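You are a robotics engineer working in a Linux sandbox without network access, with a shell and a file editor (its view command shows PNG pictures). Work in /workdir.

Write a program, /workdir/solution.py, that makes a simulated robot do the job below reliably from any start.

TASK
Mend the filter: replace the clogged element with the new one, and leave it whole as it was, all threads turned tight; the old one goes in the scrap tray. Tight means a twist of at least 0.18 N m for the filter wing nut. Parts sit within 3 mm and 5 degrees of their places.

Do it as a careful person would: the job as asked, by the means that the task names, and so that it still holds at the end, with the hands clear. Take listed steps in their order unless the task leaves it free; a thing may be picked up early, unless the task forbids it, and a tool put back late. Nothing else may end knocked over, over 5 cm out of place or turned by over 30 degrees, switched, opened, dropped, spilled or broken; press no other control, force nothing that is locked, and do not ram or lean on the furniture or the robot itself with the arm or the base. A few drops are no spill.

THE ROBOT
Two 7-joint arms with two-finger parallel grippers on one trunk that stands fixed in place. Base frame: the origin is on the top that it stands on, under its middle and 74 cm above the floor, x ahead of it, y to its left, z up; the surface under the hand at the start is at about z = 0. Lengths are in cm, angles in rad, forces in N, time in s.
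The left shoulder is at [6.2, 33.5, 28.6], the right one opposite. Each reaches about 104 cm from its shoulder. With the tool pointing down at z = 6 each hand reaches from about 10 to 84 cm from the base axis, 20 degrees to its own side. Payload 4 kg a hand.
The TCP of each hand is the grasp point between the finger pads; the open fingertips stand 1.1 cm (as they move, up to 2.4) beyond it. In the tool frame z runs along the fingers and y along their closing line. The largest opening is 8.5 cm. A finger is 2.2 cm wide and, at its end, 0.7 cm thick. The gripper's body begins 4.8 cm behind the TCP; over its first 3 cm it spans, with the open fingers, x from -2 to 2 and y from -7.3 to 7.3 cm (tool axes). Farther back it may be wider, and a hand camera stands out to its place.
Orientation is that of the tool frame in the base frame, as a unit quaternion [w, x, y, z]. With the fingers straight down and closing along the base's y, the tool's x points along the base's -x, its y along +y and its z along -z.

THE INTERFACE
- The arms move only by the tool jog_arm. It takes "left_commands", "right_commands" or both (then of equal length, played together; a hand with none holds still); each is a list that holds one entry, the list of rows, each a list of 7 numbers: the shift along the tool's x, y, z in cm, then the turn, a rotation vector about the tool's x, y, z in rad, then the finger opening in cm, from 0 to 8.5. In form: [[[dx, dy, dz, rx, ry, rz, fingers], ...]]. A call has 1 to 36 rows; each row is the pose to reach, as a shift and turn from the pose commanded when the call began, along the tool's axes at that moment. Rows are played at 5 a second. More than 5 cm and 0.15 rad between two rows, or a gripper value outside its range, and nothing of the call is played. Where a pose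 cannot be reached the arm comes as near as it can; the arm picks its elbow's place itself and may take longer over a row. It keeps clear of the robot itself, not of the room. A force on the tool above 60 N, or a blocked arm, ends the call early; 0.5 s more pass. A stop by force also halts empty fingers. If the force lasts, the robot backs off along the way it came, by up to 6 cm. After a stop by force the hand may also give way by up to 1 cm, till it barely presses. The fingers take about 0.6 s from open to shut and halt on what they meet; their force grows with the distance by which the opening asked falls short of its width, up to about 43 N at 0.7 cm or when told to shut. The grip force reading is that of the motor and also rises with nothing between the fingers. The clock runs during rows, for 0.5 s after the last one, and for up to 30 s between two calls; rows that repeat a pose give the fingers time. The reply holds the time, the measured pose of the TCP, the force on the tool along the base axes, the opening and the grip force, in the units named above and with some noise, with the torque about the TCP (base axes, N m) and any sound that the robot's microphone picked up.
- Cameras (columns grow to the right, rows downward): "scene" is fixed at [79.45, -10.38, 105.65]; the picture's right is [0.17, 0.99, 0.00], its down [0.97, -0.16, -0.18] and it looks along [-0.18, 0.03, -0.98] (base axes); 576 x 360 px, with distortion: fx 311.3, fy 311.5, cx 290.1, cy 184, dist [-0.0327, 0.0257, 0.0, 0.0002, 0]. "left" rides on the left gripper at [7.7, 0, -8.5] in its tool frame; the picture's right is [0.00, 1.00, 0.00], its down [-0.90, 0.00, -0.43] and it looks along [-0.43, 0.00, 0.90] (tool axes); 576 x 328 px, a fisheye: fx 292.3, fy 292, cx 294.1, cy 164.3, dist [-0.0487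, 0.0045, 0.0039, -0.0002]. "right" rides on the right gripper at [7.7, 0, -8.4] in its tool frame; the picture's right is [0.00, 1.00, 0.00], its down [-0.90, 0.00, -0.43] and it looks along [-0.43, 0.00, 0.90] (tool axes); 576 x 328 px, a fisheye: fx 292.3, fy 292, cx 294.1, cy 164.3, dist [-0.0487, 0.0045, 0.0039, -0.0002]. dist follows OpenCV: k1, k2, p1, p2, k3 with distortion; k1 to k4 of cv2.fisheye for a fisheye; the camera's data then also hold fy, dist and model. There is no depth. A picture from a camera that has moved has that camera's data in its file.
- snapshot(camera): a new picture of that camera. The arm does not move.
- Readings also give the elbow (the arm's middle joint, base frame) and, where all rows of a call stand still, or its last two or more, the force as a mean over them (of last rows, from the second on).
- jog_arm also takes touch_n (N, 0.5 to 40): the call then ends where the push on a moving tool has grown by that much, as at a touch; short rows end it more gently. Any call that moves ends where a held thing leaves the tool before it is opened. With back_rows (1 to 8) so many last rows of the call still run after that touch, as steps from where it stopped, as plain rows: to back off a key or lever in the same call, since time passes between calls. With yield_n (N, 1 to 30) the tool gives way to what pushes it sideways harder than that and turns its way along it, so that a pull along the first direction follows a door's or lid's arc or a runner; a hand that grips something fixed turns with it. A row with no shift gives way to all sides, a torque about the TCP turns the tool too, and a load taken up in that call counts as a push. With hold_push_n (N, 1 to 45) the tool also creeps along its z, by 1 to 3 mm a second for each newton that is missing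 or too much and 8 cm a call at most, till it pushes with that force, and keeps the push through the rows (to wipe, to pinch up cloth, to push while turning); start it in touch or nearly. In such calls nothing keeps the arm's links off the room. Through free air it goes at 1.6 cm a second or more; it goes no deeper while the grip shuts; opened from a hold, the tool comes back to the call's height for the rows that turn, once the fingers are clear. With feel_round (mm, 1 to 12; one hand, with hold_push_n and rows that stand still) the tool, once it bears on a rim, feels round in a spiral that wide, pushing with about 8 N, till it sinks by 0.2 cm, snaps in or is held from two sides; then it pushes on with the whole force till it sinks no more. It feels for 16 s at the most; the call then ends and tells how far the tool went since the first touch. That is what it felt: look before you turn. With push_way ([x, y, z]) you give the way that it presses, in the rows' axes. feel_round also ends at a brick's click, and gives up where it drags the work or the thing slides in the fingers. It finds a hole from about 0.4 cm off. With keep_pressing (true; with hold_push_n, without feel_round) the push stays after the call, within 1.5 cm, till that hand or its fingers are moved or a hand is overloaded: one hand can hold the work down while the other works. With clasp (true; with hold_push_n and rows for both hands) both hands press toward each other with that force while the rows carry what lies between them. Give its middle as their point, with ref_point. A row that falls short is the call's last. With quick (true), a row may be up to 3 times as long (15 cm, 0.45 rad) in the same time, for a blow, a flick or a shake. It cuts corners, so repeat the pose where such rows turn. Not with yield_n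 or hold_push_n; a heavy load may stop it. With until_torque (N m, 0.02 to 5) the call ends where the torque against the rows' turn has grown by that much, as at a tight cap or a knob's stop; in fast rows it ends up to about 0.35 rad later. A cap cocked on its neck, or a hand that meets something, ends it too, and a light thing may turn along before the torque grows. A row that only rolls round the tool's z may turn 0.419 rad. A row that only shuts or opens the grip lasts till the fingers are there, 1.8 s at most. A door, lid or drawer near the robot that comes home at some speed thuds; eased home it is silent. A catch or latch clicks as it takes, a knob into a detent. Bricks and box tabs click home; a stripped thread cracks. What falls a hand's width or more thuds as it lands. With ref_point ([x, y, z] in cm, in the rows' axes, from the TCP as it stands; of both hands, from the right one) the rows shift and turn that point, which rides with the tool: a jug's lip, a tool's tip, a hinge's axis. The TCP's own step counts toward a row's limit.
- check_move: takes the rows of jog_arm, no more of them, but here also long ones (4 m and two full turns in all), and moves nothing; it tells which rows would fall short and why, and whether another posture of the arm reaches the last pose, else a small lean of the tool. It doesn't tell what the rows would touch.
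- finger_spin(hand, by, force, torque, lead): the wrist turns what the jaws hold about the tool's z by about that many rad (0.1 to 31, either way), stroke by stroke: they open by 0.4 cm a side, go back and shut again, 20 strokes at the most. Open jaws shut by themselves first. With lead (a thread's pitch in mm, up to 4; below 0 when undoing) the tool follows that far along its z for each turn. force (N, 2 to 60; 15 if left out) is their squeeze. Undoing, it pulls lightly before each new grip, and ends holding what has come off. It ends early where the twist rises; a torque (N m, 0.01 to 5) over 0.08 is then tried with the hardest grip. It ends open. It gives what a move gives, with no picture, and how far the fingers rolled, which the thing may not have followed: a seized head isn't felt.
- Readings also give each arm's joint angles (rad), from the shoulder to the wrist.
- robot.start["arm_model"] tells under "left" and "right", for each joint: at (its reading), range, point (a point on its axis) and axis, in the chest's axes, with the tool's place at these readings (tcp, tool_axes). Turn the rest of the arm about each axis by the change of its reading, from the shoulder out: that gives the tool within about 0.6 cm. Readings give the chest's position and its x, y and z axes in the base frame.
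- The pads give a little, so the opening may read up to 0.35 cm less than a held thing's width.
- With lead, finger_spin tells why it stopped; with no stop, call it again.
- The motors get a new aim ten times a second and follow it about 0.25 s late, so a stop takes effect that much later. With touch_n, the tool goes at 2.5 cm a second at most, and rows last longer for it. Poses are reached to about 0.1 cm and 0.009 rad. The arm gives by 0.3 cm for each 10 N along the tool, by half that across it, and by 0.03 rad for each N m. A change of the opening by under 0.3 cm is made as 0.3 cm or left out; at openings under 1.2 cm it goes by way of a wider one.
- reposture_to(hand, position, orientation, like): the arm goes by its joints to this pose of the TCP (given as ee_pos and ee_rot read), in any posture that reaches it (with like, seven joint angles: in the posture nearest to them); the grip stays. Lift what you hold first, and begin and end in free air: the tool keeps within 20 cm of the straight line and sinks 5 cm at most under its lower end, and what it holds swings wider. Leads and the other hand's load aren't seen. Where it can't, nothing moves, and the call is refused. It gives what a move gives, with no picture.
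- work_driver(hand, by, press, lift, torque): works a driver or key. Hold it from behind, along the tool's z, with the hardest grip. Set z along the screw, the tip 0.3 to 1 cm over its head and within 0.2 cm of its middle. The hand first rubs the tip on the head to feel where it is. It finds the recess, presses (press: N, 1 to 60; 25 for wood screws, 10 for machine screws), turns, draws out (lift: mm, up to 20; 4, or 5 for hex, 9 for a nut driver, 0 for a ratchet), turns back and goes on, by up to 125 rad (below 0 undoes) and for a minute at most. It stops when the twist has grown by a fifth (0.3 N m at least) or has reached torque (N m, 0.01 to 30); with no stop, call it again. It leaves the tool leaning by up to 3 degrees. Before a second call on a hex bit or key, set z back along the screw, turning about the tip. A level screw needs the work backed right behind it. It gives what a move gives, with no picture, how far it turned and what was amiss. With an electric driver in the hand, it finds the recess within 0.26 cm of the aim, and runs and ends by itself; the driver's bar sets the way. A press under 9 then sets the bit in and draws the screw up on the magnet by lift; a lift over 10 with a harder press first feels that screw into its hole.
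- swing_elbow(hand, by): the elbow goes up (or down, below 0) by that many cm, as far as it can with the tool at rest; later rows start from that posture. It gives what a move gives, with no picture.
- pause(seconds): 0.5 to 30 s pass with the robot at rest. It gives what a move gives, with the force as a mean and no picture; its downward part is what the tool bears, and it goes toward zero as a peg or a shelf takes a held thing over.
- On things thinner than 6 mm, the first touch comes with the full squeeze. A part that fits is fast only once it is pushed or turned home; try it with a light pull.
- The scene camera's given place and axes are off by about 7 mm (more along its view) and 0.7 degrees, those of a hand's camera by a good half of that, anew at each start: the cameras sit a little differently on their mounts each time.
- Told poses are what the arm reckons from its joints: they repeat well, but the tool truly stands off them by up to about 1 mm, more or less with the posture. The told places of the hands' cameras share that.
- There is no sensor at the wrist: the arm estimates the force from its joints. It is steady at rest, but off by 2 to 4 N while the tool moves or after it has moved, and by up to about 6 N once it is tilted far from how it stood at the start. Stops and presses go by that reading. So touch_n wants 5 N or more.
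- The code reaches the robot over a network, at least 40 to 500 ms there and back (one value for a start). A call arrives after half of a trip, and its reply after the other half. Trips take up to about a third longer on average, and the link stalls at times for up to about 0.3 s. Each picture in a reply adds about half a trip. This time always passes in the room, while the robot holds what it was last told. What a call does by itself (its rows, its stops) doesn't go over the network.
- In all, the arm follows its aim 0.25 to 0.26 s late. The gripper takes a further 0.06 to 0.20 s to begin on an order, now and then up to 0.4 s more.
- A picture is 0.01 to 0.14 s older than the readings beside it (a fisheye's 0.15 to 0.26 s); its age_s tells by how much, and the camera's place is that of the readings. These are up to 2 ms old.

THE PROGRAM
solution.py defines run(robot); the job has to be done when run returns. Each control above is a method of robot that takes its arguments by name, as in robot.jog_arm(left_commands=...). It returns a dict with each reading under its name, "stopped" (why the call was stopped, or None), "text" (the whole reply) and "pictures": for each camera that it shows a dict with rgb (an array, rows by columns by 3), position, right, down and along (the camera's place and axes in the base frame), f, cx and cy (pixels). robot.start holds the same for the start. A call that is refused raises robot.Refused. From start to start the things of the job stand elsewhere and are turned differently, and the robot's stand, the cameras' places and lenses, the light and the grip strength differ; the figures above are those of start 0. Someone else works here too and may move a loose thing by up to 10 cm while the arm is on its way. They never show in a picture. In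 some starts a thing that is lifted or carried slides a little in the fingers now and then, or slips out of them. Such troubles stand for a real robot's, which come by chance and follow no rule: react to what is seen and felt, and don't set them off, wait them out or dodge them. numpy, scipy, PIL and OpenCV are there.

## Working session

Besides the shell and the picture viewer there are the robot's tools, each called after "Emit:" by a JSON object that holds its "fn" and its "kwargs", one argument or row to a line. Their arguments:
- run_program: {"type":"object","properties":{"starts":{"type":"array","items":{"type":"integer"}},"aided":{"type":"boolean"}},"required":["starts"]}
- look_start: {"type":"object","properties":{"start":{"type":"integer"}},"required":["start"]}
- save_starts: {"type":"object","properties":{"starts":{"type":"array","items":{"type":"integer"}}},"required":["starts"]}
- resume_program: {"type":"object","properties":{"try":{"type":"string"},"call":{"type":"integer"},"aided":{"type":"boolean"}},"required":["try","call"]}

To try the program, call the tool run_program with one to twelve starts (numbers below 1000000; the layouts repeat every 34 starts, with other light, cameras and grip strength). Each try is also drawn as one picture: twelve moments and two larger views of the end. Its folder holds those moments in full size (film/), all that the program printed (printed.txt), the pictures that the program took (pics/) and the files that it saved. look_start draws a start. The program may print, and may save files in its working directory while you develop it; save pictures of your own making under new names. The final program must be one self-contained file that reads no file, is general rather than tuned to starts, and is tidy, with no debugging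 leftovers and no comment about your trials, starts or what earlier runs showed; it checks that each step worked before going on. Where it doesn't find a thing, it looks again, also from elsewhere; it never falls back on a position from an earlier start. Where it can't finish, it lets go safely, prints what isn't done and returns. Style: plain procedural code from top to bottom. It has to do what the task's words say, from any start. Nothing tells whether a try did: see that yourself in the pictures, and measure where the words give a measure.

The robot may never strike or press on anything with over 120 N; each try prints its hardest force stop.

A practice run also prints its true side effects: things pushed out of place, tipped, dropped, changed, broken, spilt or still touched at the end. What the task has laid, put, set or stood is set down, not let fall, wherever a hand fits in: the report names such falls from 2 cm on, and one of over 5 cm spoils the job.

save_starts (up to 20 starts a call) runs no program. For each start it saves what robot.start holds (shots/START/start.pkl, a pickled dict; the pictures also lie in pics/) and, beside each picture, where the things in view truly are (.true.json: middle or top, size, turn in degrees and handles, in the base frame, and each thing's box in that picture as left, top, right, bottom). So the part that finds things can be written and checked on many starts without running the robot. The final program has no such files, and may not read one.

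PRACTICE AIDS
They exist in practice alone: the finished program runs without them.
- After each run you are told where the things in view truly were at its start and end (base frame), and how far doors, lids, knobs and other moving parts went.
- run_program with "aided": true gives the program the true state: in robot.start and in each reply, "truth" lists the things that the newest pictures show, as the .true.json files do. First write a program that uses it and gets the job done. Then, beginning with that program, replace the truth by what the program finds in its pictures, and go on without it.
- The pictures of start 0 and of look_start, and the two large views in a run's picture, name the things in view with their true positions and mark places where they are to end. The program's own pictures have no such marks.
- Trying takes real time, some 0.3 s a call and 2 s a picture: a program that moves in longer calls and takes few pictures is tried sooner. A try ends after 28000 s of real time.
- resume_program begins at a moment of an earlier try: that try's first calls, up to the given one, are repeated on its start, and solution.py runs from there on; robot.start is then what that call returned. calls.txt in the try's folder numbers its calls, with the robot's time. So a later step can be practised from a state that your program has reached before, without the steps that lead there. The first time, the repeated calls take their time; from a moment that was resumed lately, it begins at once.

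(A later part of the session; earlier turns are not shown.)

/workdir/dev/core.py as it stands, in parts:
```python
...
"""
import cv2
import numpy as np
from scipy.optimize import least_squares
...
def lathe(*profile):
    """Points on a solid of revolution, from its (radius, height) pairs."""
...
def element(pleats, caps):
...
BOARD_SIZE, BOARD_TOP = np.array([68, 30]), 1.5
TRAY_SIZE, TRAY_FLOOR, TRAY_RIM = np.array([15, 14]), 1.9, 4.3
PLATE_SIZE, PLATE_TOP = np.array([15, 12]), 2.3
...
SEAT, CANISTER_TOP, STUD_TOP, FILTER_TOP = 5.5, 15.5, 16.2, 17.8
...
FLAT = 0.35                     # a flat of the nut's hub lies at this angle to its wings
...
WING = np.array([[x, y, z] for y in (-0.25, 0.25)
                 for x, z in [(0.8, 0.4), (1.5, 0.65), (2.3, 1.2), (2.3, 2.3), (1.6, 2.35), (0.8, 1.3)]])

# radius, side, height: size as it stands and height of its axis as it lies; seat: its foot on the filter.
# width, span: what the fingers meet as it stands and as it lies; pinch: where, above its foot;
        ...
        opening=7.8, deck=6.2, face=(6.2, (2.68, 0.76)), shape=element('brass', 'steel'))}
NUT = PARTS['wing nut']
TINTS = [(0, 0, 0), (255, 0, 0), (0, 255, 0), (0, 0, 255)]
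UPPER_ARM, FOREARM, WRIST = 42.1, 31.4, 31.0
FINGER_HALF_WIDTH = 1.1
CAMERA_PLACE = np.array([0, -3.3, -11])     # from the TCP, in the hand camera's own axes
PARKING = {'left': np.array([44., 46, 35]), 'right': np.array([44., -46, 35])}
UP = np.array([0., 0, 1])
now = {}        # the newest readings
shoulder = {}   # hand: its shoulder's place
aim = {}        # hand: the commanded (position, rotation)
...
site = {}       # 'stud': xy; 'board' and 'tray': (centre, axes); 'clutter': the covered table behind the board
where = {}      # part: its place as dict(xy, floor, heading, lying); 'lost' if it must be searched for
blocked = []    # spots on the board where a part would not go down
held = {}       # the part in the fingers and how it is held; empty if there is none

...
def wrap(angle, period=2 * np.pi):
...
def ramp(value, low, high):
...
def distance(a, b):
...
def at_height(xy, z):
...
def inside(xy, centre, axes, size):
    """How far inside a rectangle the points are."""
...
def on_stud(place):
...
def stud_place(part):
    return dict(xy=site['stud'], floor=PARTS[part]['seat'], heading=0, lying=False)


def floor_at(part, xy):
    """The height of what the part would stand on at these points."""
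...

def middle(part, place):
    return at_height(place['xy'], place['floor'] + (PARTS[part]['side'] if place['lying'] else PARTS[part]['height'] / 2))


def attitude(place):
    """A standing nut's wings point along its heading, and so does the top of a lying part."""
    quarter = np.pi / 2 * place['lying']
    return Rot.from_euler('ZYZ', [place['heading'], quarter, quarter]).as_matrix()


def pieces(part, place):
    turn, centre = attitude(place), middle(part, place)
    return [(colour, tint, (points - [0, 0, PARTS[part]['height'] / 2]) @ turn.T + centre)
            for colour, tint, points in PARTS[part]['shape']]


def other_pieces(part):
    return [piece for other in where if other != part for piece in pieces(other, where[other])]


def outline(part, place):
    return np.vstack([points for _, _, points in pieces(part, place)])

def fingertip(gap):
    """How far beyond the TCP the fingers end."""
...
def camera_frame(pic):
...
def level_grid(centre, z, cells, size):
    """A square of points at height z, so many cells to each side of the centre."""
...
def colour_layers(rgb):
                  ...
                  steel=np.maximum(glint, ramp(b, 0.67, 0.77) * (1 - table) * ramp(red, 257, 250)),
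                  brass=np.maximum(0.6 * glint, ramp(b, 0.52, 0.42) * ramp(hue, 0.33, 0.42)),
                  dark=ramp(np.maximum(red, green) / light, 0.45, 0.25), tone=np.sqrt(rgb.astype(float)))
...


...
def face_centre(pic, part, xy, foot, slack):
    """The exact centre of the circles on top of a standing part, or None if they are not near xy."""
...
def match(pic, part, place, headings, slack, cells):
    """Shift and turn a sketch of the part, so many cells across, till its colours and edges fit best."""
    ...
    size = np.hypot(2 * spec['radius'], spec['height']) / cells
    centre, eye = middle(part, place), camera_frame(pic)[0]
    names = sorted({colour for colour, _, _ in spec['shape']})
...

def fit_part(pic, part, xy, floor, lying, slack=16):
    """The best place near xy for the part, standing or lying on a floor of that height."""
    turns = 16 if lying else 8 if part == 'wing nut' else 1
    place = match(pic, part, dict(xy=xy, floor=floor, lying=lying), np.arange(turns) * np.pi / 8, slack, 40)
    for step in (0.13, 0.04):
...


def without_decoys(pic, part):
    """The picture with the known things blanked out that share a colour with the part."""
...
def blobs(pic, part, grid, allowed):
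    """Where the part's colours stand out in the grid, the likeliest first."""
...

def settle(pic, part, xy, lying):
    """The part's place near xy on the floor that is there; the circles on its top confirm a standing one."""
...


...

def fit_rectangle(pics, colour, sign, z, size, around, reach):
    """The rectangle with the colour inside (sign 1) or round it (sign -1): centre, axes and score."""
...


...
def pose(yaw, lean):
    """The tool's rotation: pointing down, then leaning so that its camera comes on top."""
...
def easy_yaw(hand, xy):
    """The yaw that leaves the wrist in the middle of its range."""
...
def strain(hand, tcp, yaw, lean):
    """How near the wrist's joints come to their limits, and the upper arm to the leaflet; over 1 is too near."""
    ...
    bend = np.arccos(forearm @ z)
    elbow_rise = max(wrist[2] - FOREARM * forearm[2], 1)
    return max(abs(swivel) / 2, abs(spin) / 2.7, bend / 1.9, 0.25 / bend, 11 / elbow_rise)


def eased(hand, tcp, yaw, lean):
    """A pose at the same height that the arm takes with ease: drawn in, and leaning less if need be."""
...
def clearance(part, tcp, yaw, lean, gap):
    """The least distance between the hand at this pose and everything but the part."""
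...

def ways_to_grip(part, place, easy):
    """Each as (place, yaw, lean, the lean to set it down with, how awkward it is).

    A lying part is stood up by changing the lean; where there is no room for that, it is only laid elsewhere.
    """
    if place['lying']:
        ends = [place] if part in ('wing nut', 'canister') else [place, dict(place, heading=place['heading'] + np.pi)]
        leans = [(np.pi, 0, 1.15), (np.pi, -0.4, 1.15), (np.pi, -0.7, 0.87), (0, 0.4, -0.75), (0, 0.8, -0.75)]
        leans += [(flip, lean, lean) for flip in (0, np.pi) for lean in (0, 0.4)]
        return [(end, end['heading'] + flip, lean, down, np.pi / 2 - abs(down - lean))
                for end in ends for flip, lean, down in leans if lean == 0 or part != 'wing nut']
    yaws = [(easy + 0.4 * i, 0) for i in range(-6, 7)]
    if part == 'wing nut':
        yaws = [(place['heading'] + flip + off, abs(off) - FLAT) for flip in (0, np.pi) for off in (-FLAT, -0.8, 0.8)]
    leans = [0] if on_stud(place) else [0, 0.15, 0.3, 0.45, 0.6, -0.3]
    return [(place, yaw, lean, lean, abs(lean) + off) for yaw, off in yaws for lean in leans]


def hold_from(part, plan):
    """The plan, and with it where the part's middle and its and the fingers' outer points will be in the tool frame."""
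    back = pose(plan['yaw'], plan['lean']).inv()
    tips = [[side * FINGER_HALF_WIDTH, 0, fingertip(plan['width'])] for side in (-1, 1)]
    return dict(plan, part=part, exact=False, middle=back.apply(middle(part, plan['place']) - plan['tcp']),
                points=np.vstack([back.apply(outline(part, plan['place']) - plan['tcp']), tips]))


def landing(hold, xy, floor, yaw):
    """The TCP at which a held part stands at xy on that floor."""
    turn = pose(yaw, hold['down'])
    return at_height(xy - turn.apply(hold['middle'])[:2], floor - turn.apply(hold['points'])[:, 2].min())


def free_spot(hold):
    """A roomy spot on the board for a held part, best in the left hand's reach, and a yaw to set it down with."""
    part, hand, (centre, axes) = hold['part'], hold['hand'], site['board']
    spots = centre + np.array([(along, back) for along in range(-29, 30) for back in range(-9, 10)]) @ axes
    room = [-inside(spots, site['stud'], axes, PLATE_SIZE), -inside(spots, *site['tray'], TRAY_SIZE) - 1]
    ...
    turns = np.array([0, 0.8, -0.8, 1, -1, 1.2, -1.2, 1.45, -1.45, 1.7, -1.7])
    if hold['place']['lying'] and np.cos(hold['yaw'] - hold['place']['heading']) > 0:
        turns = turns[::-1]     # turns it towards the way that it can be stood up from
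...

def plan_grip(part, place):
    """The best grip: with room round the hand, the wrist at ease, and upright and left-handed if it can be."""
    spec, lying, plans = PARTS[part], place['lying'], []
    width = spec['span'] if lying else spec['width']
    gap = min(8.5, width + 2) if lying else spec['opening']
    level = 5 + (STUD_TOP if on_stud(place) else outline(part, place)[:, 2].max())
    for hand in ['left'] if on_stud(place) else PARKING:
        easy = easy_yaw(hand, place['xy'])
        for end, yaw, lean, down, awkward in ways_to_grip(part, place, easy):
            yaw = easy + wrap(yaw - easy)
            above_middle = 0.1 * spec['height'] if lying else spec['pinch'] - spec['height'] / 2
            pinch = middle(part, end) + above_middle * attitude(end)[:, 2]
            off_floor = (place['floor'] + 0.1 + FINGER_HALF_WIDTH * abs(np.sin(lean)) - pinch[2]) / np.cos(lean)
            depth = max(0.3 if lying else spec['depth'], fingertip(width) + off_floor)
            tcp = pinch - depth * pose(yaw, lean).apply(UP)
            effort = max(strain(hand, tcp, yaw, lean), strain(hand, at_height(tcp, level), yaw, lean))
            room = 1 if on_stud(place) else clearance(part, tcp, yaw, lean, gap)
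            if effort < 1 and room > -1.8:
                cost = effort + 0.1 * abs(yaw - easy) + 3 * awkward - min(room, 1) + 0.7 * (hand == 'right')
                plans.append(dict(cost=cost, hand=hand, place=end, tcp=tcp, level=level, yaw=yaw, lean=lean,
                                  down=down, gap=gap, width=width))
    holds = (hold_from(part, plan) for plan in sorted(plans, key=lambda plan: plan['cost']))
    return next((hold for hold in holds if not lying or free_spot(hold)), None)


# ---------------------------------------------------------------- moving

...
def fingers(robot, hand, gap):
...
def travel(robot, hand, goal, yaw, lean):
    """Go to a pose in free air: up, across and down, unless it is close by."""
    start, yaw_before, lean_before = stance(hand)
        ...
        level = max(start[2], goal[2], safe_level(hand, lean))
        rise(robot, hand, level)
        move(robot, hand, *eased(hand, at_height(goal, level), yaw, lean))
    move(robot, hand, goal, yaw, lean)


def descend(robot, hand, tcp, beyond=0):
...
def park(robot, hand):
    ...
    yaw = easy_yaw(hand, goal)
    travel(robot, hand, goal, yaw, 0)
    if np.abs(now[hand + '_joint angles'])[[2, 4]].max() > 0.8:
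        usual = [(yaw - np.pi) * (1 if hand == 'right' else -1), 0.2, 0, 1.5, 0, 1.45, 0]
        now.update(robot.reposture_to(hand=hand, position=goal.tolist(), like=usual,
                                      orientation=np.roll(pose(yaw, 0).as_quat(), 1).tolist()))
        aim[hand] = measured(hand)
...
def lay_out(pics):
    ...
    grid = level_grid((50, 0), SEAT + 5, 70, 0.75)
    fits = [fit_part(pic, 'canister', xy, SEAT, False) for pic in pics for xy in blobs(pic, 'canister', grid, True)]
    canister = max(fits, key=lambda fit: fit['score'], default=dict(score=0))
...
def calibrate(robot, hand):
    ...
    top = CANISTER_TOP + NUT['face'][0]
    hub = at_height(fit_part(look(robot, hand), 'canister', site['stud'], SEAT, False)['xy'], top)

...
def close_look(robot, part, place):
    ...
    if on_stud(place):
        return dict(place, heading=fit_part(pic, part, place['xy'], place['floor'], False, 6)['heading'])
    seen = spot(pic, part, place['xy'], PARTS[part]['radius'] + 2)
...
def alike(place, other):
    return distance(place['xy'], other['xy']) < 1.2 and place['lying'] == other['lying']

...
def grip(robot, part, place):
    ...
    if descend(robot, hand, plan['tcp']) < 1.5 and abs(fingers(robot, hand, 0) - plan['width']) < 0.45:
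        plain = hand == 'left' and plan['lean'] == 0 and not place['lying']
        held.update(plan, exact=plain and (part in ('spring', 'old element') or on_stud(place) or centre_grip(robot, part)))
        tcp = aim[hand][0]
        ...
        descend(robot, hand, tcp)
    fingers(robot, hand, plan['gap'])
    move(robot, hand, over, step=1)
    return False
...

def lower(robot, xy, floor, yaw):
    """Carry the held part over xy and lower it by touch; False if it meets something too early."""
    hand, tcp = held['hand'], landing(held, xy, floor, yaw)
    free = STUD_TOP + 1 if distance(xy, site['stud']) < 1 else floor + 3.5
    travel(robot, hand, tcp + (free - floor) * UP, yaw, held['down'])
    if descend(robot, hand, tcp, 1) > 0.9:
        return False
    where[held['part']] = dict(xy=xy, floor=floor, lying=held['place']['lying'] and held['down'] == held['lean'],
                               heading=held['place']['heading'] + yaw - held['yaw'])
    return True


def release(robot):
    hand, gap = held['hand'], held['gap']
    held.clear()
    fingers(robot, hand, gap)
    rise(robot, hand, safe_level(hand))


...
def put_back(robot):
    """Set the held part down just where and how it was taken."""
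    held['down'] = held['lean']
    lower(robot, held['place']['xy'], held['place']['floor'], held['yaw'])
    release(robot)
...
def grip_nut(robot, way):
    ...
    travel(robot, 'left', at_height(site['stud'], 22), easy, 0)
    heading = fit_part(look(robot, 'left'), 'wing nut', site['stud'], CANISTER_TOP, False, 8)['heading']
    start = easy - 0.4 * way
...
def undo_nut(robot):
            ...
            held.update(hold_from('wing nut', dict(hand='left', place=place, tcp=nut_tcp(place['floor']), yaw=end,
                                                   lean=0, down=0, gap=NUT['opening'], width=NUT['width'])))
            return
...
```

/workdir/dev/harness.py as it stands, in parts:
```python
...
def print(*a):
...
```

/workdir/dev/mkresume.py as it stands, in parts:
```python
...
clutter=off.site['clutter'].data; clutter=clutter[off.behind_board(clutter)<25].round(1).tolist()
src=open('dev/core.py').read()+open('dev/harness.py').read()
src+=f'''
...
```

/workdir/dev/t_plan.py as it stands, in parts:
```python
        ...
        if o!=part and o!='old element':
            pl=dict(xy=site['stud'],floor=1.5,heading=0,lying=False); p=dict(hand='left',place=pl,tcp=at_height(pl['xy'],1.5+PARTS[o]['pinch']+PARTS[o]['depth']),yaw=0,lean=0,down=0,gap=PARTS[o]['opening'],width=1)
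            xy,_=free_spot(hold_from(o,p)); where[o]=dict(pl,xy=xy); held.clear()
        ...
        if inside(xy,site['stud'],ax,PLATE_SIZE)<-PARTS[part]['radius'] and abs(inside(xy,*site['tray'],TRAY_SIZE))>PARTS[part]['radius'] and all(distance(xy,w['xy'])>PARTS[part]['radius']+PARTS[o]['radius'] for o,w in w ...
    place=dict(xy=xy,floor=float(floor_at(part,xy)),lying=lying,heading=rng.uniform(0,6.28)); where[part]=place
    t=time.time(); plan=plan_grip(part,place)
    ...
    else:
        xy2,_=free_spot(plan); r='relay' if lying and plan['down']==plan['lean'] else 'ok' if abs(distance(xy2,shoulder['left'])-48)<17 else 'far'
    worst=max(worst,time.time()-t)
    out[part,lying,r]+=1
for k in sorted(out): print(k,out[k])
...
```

```bash
cd /workdir && cp dev/core.py dev/core_v3.py && python3 - <<'E'
s=open('dev/core.py').read()
def rep(a,b,n=1):
    global s
    assert s.count(a)==n,(a,s.count(a))
    s=s.replace(a,b)
def between(a,b,new):
    global s
    i=s.index(a); j=s.index(b,i); s=s[:i]+new+s[j:]
rep("import cv2\nimport numpy","from itertools import product\n\nimport cv2\nimport numpy")
between("# radius, side, height:","NUT = PARTS","""# radius, height: its size as it stands; tilts: how it can come to rest; seat: its foot on the filter.
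# width, span, length: what the fingers meet as it stands, and across and along it as it lies.
# pinch: where they meet it, above its foot; depth: how far beyond the TCP that is.
# face: height and radii of the circles on its top; deck: height of a top that a dropped part may stay on.
# shape: convex pieces as (colour, tint, points); pieces of unlike tint show an edge between them.
ELEMENT = dict(radius=2.68, height=6.2, tilts=(0, np.pi / 2), seat=SEAT, width=5.25, span=5.2, length=6.2,
               pinch=6, depth=0.3, opening=7.8, deck=6.2)
PARTS = {
    'wing nut': dict(
        radius=2.3, height=2.3, tilts=(0, np.pi / 2, 2.13), seat=16.15, width=1.7, span=4.6, length=1.7,
        pinch=0.75, depth=1.8, opening=5.6, face=(1.3, (0.85, 0.43)),
        shape=[('brass', 1, lathe((0.85, 0), (0.85, 1.3))), ('brass', 2, lathe((0.85, 1.3))),
               ('brass', 3, lathe((0.43, 1.32))), ('brass', 1, WING), ('brass', 1, WING * [-1, 1, 1])]),
    'canister': dict(
        radius=3.8, height=10, tilts=(0, np.pi / 2, 2.38), seat=SEAT, width=2.9, span=7.4, length=10,
        pinch=9.5, depth=1.6, opening=6, face=(10, (1.48, 0.44)), deck=8.4,
        shape=[('dark', 2, lathe((3.5, 0))), ('orange', 1, lathe((3.8, 0), (3.8, 7.9), (3.4, 8.4))),
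               ('steel', 2, lathe((1.48, 8.4), (1.48, 10))), ('steel', 3, lathe((0.44, 10.1)))]),
    'spring': dict(
        radius=1.25, height=1.8, tilts=(0, np.pi / 2), seat=11.7, width=2.4, span=2.4, length=1.8,
        pinch=0.9, depth=1.65, opening=5, wire=0.3,
        shape=[('steel', 1 + i % 2, lathe((1.1, 0.15 + 0.5 * i))) for i in range(4)]),
    'old element': dict(ELEMENT, face=(6.2, (2.68, 0.8)), shape=element('dark', 'dark')),
    'new element': dict(ELEMENT, face=(6.2, (2.68, 0.76)), shape=element('brass', 'steel'))}
""")
rep("dict(xy, floor, heading, lying); 'lost'","dict(xy, floor, heading, tilt); 'lost'")
rep("held = {}       # the part","failed = []     # grips that came to nothing, as (x, y, z, yaw, lean)\nheld = {}       # the part")
rep("floor=PARTS[part]['seat'], heading=0, lying=False)","floor=PARTS[part]['seat'], heading=0, tilt=0)")
between("def middle(part, place):","def other_pieces",'''def attitude(place):
    """A standing nut's wings point along its heading, and so does the top of a toppled part."""
    return Rot.from_euler('ZYZ', [place['heading'], place['tilt'], np.pi / 2 * bool(place['tilt'])]).as_matrix()


def middle(part, place):
    spec = PARTS[part]
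    body = np.vstack([points for _, _, points in spec['shape']]) - spec['height'] / 2 * UP
    return at_height(place['xy'], place['floor'] - (body @ attitude(place)[2]).min() + spec.get('wire', 0) / 2)


def pieces(part, place):
    turn, centre = attitude(place), middle(part, place)
    return [(colour, tint, (points - PARTS[part]['height'] / 2 * UP) @ turn.T + centre)
            for colour, tint, points in PARTS[part]['shape']]


''')
rep("ramp(b, 0.52, 0.42) * ramp(hue, 0.33, 0.42))","ramp(b, 0.52, 0.42) * ramp(hue, 0.43, 0.51))")
rep("    centre, eye = middle(part, place), camera_frame(pic)[0]","    centre, eye = middle(part, dict(place, heading=0)), camera_frame(pic)[0]")
rep('''def fit_part(pic, part, xy, floor, lying, slack=16):
    """The best place near xy for the part, standing or lying on a floor of that height."""
    turns = 16 if lying else 8 if part == 'wing nut' else 1
    place = match(pic, part, dict(xy=xy, floor=floor, lying=lying), np.arange(turns) * np.pi / 8, slack, 40)''',
'''def fit_part(pic, part, xy, floor, tilt=0, slack=16):
    """The best place near xy for the part, with that tilt on a floor of that height."""
    turns = 16 if tilt else 8 if part == 'wing nut' else 1
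    place = match(pic, part, dict(xy=xy, floor=floor, heading=0, tilt=tilt), np.arange(turns) * np.pi / 8, slack, 40)''')
rep("middle(part, dict(place, heading=0)), camera_frame","middle(part, place), camera_frame")
between("def settle(","def fit_rectangle",'''def settle(pic, part, xy, tilt):
    """The part's place near xy on the floor that is there; the circles on its top confirm a standing one."""
    place = fit_part(pic, part, xy, float(floor_at(part, xy)), tilt)
    if floor_at(part, place['xy']) != place['floor']:
        place = fit_part(pic, part, place['xy'], float(floor_at(part, place['xy'])), tilt)
    if 'face' in PARTS[part] and not tilt:
        centre = face_centre(pic, part, place['xy'], place['floor'], 0.6)
        if centre is not None:
            place.update(xy=centre[:2], score=1.25 * place['score'])
    return place


def spot(pic, part, around, reach, misses=()):
    """The best place for a loose part within reach of a point; places where it was missed count for less."""
    pic, size = without_decoys(pic, part), PARTS[part]['radius'] / 5
    xy = level_grid(around, 0, int(reach / size) + 15, size)[..., :2]
    allowed = (distance(xy, around) < reach) & (inside(xy, *site['board'], BOARD_SIZE) > -25)
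    allowed &= site['clutter'].query(xy)[0] > 1
    grid = at_height(xy, floor_at(part, xy) + PARTS[part]['height'] / 2)
    places = [settle(pic, part, *guess) for guess in product(blobs(pic, part, grid, allowed), PARTS[part]['tilts'])]
    for place in places:
        place['score'] -= 0.06 * sum(distance(place['xy'], miss) < 2 for miss in misses)
    return max(places, key=lambda place: place['score'], default=dict(score=0))


''')
rep('''    elbow_rise = max(wrist[2] - FOREARM * forearm[2], 1)
    return max(abs(swivel) / 2, abs(spin) / 2.7, bend / 1.9, 0.25 / bend, 11 / elbow_rise)''','''    elbow_rise = max(wrist[2] - FOREARM * forearm[2], 1)
    most_spin = 2.7 if hand == 'left' and spin < 0 else 2.3     # more lowers the elbow, which only the left side has room for
    return max(abs(swivel) / 2, abs(spin) / most_spin, bend / 1.9, 0.25 / bend, 11 / elbow_rise)''')
between("def ways_to_grip","def hold_from",'''def ways_to_grip(part, place, easy):
    """Each as (place, yaw, lean, width, the lean to set it down with, its tilt then, how awkward it is).

    A toppled part is righted by changing the lean; where there is no room for that, it is only laid elsewhere.
    """
    spec, tilt, heading = PARTS[part], place['tilt'], place['heading']
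    if not tilt:
        yaws = [(easy + 0.4 * i, 0) for i in range(-6, 7)]
        if part == 'wing nut':
            yaws = [(heading + flip + off, abs(off) - FLAT) for flip in (0, np.pi) for off in (-FLAT, -0.8, 0.8)]
        leans = [0] if on_stud(place) else [0, 0.15, 0.3, 0.45, 0.6, -0.3]
        return [(place, yaw, lean, spec['width'], lean, 0, abs(lean) + off) for yaw, off in yaws for lean in leans]
    ways = [(place, heading + side * np.pi / 2, 0, spec['length'], 0, tilt, tilt + 0.1) for side in (-1, 1)]
    ends = [place] if part in ('wing nut', 'canister') else [place, dict(place, heading=heading + np.pi)]
    leans = [0] if part == 'wing nut' else [0, -0.4, -0.7, 0.4, 0.8]
    for end, way, lean, rest in product(ends, (1, -1), leans, spec['tilts']):
        down = np.clip(lean + way * (tilt - rest), -0.75, 1.15)
        remains = tilt - way * (down - lean)
        if rest <= tilt and remains < rest + 0.45:
            ways.append((end, end['heading'] + np.pi * (way > 0), lean, spec['span'], down, rest, remains + abs(lean) / 9))
    return ways


def grip_point(part, place, yaw, lean, width):
    """The TCP that keeps the fingertips off the floor and the palm off the part; None if none does."""
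    spec, turn = PARTS[part], pose(yaw, lean)
    above_middle = 0.1 * spec['height'] if place['tilt'] else spec['pinch'] - spec['height'] / 2
    pinch = middle(part, place) + above_middle * attitude(place)[:, 2]
    lowest = place['floor'] + (-0.1 if place['tilt'] else 0.1) + FINGER_HALF_WIDTH * abs(np.sin(lean))
    x, _, z = turn.inv().apply(outline(part, place) - pinch).T
    for_palm = -z[abs(x) < 2.5].min(initial=0) - PALM
    depth = max(0.3 if place['tilt'] else spec['depth'], fingertip(width) + (lowest - pinch[2]) / np.cos(lean), for_palm)
    return pinch - depth * turn.apply(UP) if width < 8 and for_palm < 1 else None


''')
rep("FINGER_HALF_WIDTH = 1.1\n","FINGER_HALF_WIDTH, PALM = 1.1, 4.5\n")
rep("    if hold['place']['lying'] and np.cos(hold['yaw'] - hold['place']['heading']) > 0:","    if hold['rest'] and np.cos(hold['yaw'] - hold['place']['heading']) > 0.5:")
between("def plan_grip","# ---------------------------------------------------------------- moving",'''def plan_grip(part, place):
    """The best grip: with room round the hand, the wrist at ease, and upright and left-handed if it can be."""
    level = 5 + (STUD_TOP if on_stud(place) else outline(part, place)[:, 2].max())
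    plans = []
    for hand in ['left'] if on_stud(place) else PARKING:
        easy = easy_yaw(hand, place['xy'])
        for end, yaw, lean, width, down, rest, awkward in ways_to_grip(part, place, easy):
            yaw, gap = easy + wrap(yaw - easy), min(8.5, width + 2) if place['tilt'] else PARTS[part]['opening']
            tcp = grip_point(part, end, yaw, lean, width)
            if tcp is None:
                continue
            effort = max(strain(hand, tcp, yaw, lean), strain(hand, at_height(tcp, level), yaw, lean))
            room = 1 if on_stud(place) else clearance(part, tcp, yaw, lean, gap)
            if effort < 1 and room > -1.5:
                cost = effort + 0.1 * abs(yaw - easy) + 3 * awkward + 0.7 * (hand == 'right')
                cost += max(-1, -room, -4 * room)
                cost += 2 * sum(np.all(abs(np.r_[tcp, yaw, lean] - other) < [1, 1, 1, 0.3, 0.1]) for other in failed)
                plans.append(dict(cost=cost, hand=hand, place=end, tcp=tcp, level=level, yaw=yaw, lean=lean,
                                  gap=gap, width=width, down=down, rest=rest))
    holds = (hold_from(part, plan) for plan in sorted(plans, key=lambda plan: plan['cost']))
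    return next((hold for hold in holds if not place['tilt'] or free_spot(hold)), None)


''')
rep('''    """Go to a pose in free air: up, across and down, unless it is close by."""''','''    """Go to a pose in free air: up, across without much lean, and down, unless it is close by."""''')
rep('''        rise(robot, hand, level)
        move(robot, hand, *eased(hand, at_height(goal, level), yaw, lean))''','''        rise(robot, hand, level)
        for xy, *angles in ((start, yaw_before, lean_before), (goal, yaw, lean)):
            if abs(angles[1]) > 0.35:
                move(robot, hand, *eased(hand, at_height(xy, level), angles[0], 0))
        move(robot, hand, *eased(hand, at_height(goal, level), yaw, lean))''')
rep('''    travel(robot, hand, goal, yaw, 0)
    if np.abs(now[hand + '_joint angles'])[[2, 4]].max() > 0.8:''','''    try:
        travel(robot, hand, goal, yaw, 0)
    except Trouble:
        rise(robot, hand, goal[2], touch_n=15)
    if distance(aim[hand][0], goal) > 2 or np.abs(now[hand + '_joint angles'])[[2, 4]].max() > 0.8:''')
rep("fit_part(pic, 'canister', xy, SEAT, False)","fit_part(pic, 'canister', xy, SEAT)")
rep("'canister', site['stud'], SEAT, False)","'canister', site['stud'], SEAT)")
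rep("place['xy'], place['floor'], False, 6)","place['xy'], place['floor'], slack=6)")
rep("CANISTER_TOP, False, 8)","CANISTER_TOP, slack=8)")
rep("place['lying'] == other['lying']","place['tilt'] == other['tilt']")
rep("and not place['lying']\n","and not place['tilt']\n")
rep('''    fingers(robot, hand, plan['gap'])
    move(robot, hand, over, step=1)''','''    failed.append(np.r_[plan['tcp'], plan['yaw'], plan['lean']])
    fingers(robot, hand, plan['gap'])
    move(robot, hand, over, step=1)''')
between("def lower(","def release",'''def lower(robot, xy, floor, yaw):
    """Carry the held part over xy and lower it by touch; False if it meets something too early.

    A part that touches early by the same amount twice running has slid down in the fingers.
    """
    hand, tcp = held['hand'], landing(held, xy, floor, yaw)
    free = STUD_TOP + 1 if distance(xy, site['stud']) < 1 else floor + 3.5
    travel(robot, hand, tcp + (free - floor) * UP, yaw, held['down'])
    early = descend(robot, hand, tcp, 1)
    if early > 0.9 and abs(early - held.get('early', 0)) > 0.4:
        held['early'] = early
        return False
    heading = held['place']['heading'] + yaw - held['yaw']
    where[held['part']] = dict(xy=xy, floor=floor, heading=heading, tilt=held['rest'])
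    return True


''')
rep("    held['down'] = held['lean']\n","    held.update(down=held['lean'], rest=held['place']['tilt'])\n")
rep("lean=0, down=0, gap=NUT['opening'], width=NUT['width'])))","lean=0, gap=NUT['opening'], width=NUT['width'], down=0, rest=0)))")
open('dev/core.py','w').write(s)
for f in ('dev/t_plan.py','dev/off.py'):
    t=open(f).read().replace('lying=False','tilt=0').replace("lying=lying,","tilt=PARTS[part]['tilts'][rng.integers(1,len(PARTS[part]['tilts']))] if lying else 0,").replace("gap=PARTS[o]['opening'],","gap=PARTS[o]['opening'],rest=0,").replace("'relay' if lying and plan['down']==plan['lean']","'relay' if lying and plan['rest']==place['tilt'] else 'half' if plan['rest']").replace("out[part,lying,r]","out[part,round(place['tilt'],1),r]")
    open(f,'w').write(t)
E
grep -n "lying\|'side'" dev/core.py; python3 dev/t_plan.py 300 | tail -50
```

```text
21 wing nut True [72.83 -8.34] 79 71 [-20.34  -9.11] 2.5 1.5
23 canister True [65.   -3.97] 70 66 [-11.72  -6.67] 3.9 1.5
('canister', 0, 'ok') 19
('canister', 1.6, 'far') 1
('canister', 1.6, 'ok') 10
('canister', 1.6, 'relay') 1
('canister', 2.4, 'half') 12
('canister', 2.4, 'noplan') 1
('new element', 0, 'ok') 30
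('new element', 1.6, 'far') 7
('new element', 1.6, 'ok') 27
('new element', 1.6, 'relay') 4
('old element', 0, 'ok') 29
('old element', 1.6, 'far') 8
('old element', 1.6, 'ok') 24
('old element', 1.6, 'relay') 7
('spring', 0, 'ok') 27
('spring', 1.6, 'far') 7
('spring', 1.6, 'ok') 28
('spring', 1.6, 'relay') 2
('wing nut', 0, 'ok') 31
('wing nut', 1.6, 'far') 2
('wing nut', 1.6, 'ok') 2
('wing nut', 1.6, 'relay') 9
('wing nut', 2.1, 'half') 10
('wing nut', 2.1, 'noplan') 1
('wing nut', 2.1, 'relay') 1
72.1947009563446 3.7447144985198975
```

```bash
cd /workdir && cat > dev/t_chain.py <<'E'
import sys; sys.path.insert(0,'dev')
from off import *
import collections
shoulder.update(left=np.array([6.2,33.5,28.6]),right=np.array([6.2,-33.5,28.6]))
rng=np.random.default_rng(0); out=collections.Counter(); t0=time.time()
parts=sys.argv[2].split(',')
for k in range(int(sys.argv[1])):
    st=k%34; set_site(st); where.clear(); held.clear()
    c,ax=site['board']; part=parts[rng.integers(len(parts))]
    others={'wing nut':[['new element'],[]],'canister':[['new element','wing nut'],['wing nut']],'spring':[['new element','wing nut','canister']],'new element':[['wing nut','canister','spring'],[]],'old element':[['new element','wing nut','canister','spring']]}[part]
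    for o in PARTS:
        if o not in (part,'new element'): where[o]=stud_place(o)
    for o in others[rng.integers(len(others))]:
        pl=dict(xy=site['stud'],floor=1.5,heading=0,tilt=0); p=dict(hand='left',place=pl,tcp=at_height(pl['xy'],1.5+PARTS[o]['pinch']+PARTS[o]['depth']),yaw=0,lean=0,down=0,rest=0,gap=PARTS[o]['opening'],width=1)
        xy,_=free_spot(hold_from(o,p)); where[o]=dict(pl,xy=xy)
    while True:
        xy=c+rng.uniform(-1,1,2)*[33,14]@ax
        if inside(xy,site['stud'],ax,PLATE_SIZE)<-PARTS[part]['radius'] and abs(inside(xy,*site['tray'],TRAY_SIZE))>PARTS[part]['radius'] and all(distance(xy,w['xy'])>PARTS[part]['radius']+PARTS[o]['radius'] for o,w in where.items()) and distance(xy,site['stud'])<22: break
    place=dict(xy=xy,floor=float(floor_at(part,xy)),tilt=PARTS[part]['tilts'][rng.integers(1,len(PARTS[part]['tilts']))],heading=rng.uniform(0,6.28)); hist=''
    for n in range(6):
        where[part]=place; h=plan_grip(part,place)
        if h is None: hist+=' NOPLAN'; break
        if h['hand']=='left' and h['lean']==0 and not place['tilt']: break
        xy,yaw=free_spot(h); hist+=' %s%.1f'%(h['hand'][0],h['rest'])
        place=dict(xy=xy,floor=1.5,tilt=h['rest'],heading=h['place']['heading']+yaw-h['yaw'])
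    else: hist+=' LOOP'
    if 'O' in hist: print(st,part,hist,place['xy'],(place['xy']-site['stud'])@ax.T)
    out[part,n if 'O' not in hist else hist[-4:]]+=1
print(sorted(out.items(),key=str),time.time()-t0)
E
python3 dev/t_chain.py 34 "wing nut" & python3 dev/t_chain.py 68 "canister,spring,new element,old element"; wait
```

```text
2 wing nut  l1.6 l1.6 l1.6 l1.6 l1.6 l1.6 LOOP [44.5 -7. ] [ 0. 12.]
14 wing nut  l1.6 l1.6 l1.6 l1.6 l1.6 l1.6 LOOP [44.5 -7. ] [ 0. 12.]
20 wing nut  l1.6 l1.6 l1.6 l1.6 l1.6 l1.6 LOOP [ 39.91 -12.39] [ 0. 12.]
24 wing nut  l1.6 l1.6 l1.6 l1.6 l1.6 l1.6 LOOP [43.51 -8.89] [ 0. 12.]
29 wing nut  l1.6 l1.6 l1.6 l1.6 l1.6 l1.6 LOOP [43.51 -8.89] [ 0. 12.]
30 wing nut  l1.6 l1.6 l1.6 l1.6 l1.6 l1.6 LOOP [43.51 -8.89] [ 0. 12.]
31 wing nut  l1.6 l1.6 l1.6 l1.6 l1.6 l1.6 LOOP [44.5 -7. ] [ 0. 12.]
[(('wing nut', 'LOOP'), 7), (('wing nut', 1), 4), (('wing nut', 2), 15), (('wing nut', 3), 8)] 30.460939407348633
[(('canister', 1), 7), (('canister', 2), 9), (('canister', 3), 3), (('new element', 1), 14), (('new element', 2), 4), (('old element', 1), 8), (('old element', 2), 8), (('spring', 1), 9), (('spring', 2), 4), (('spring', 3), 2)] 36.63251233100891
```

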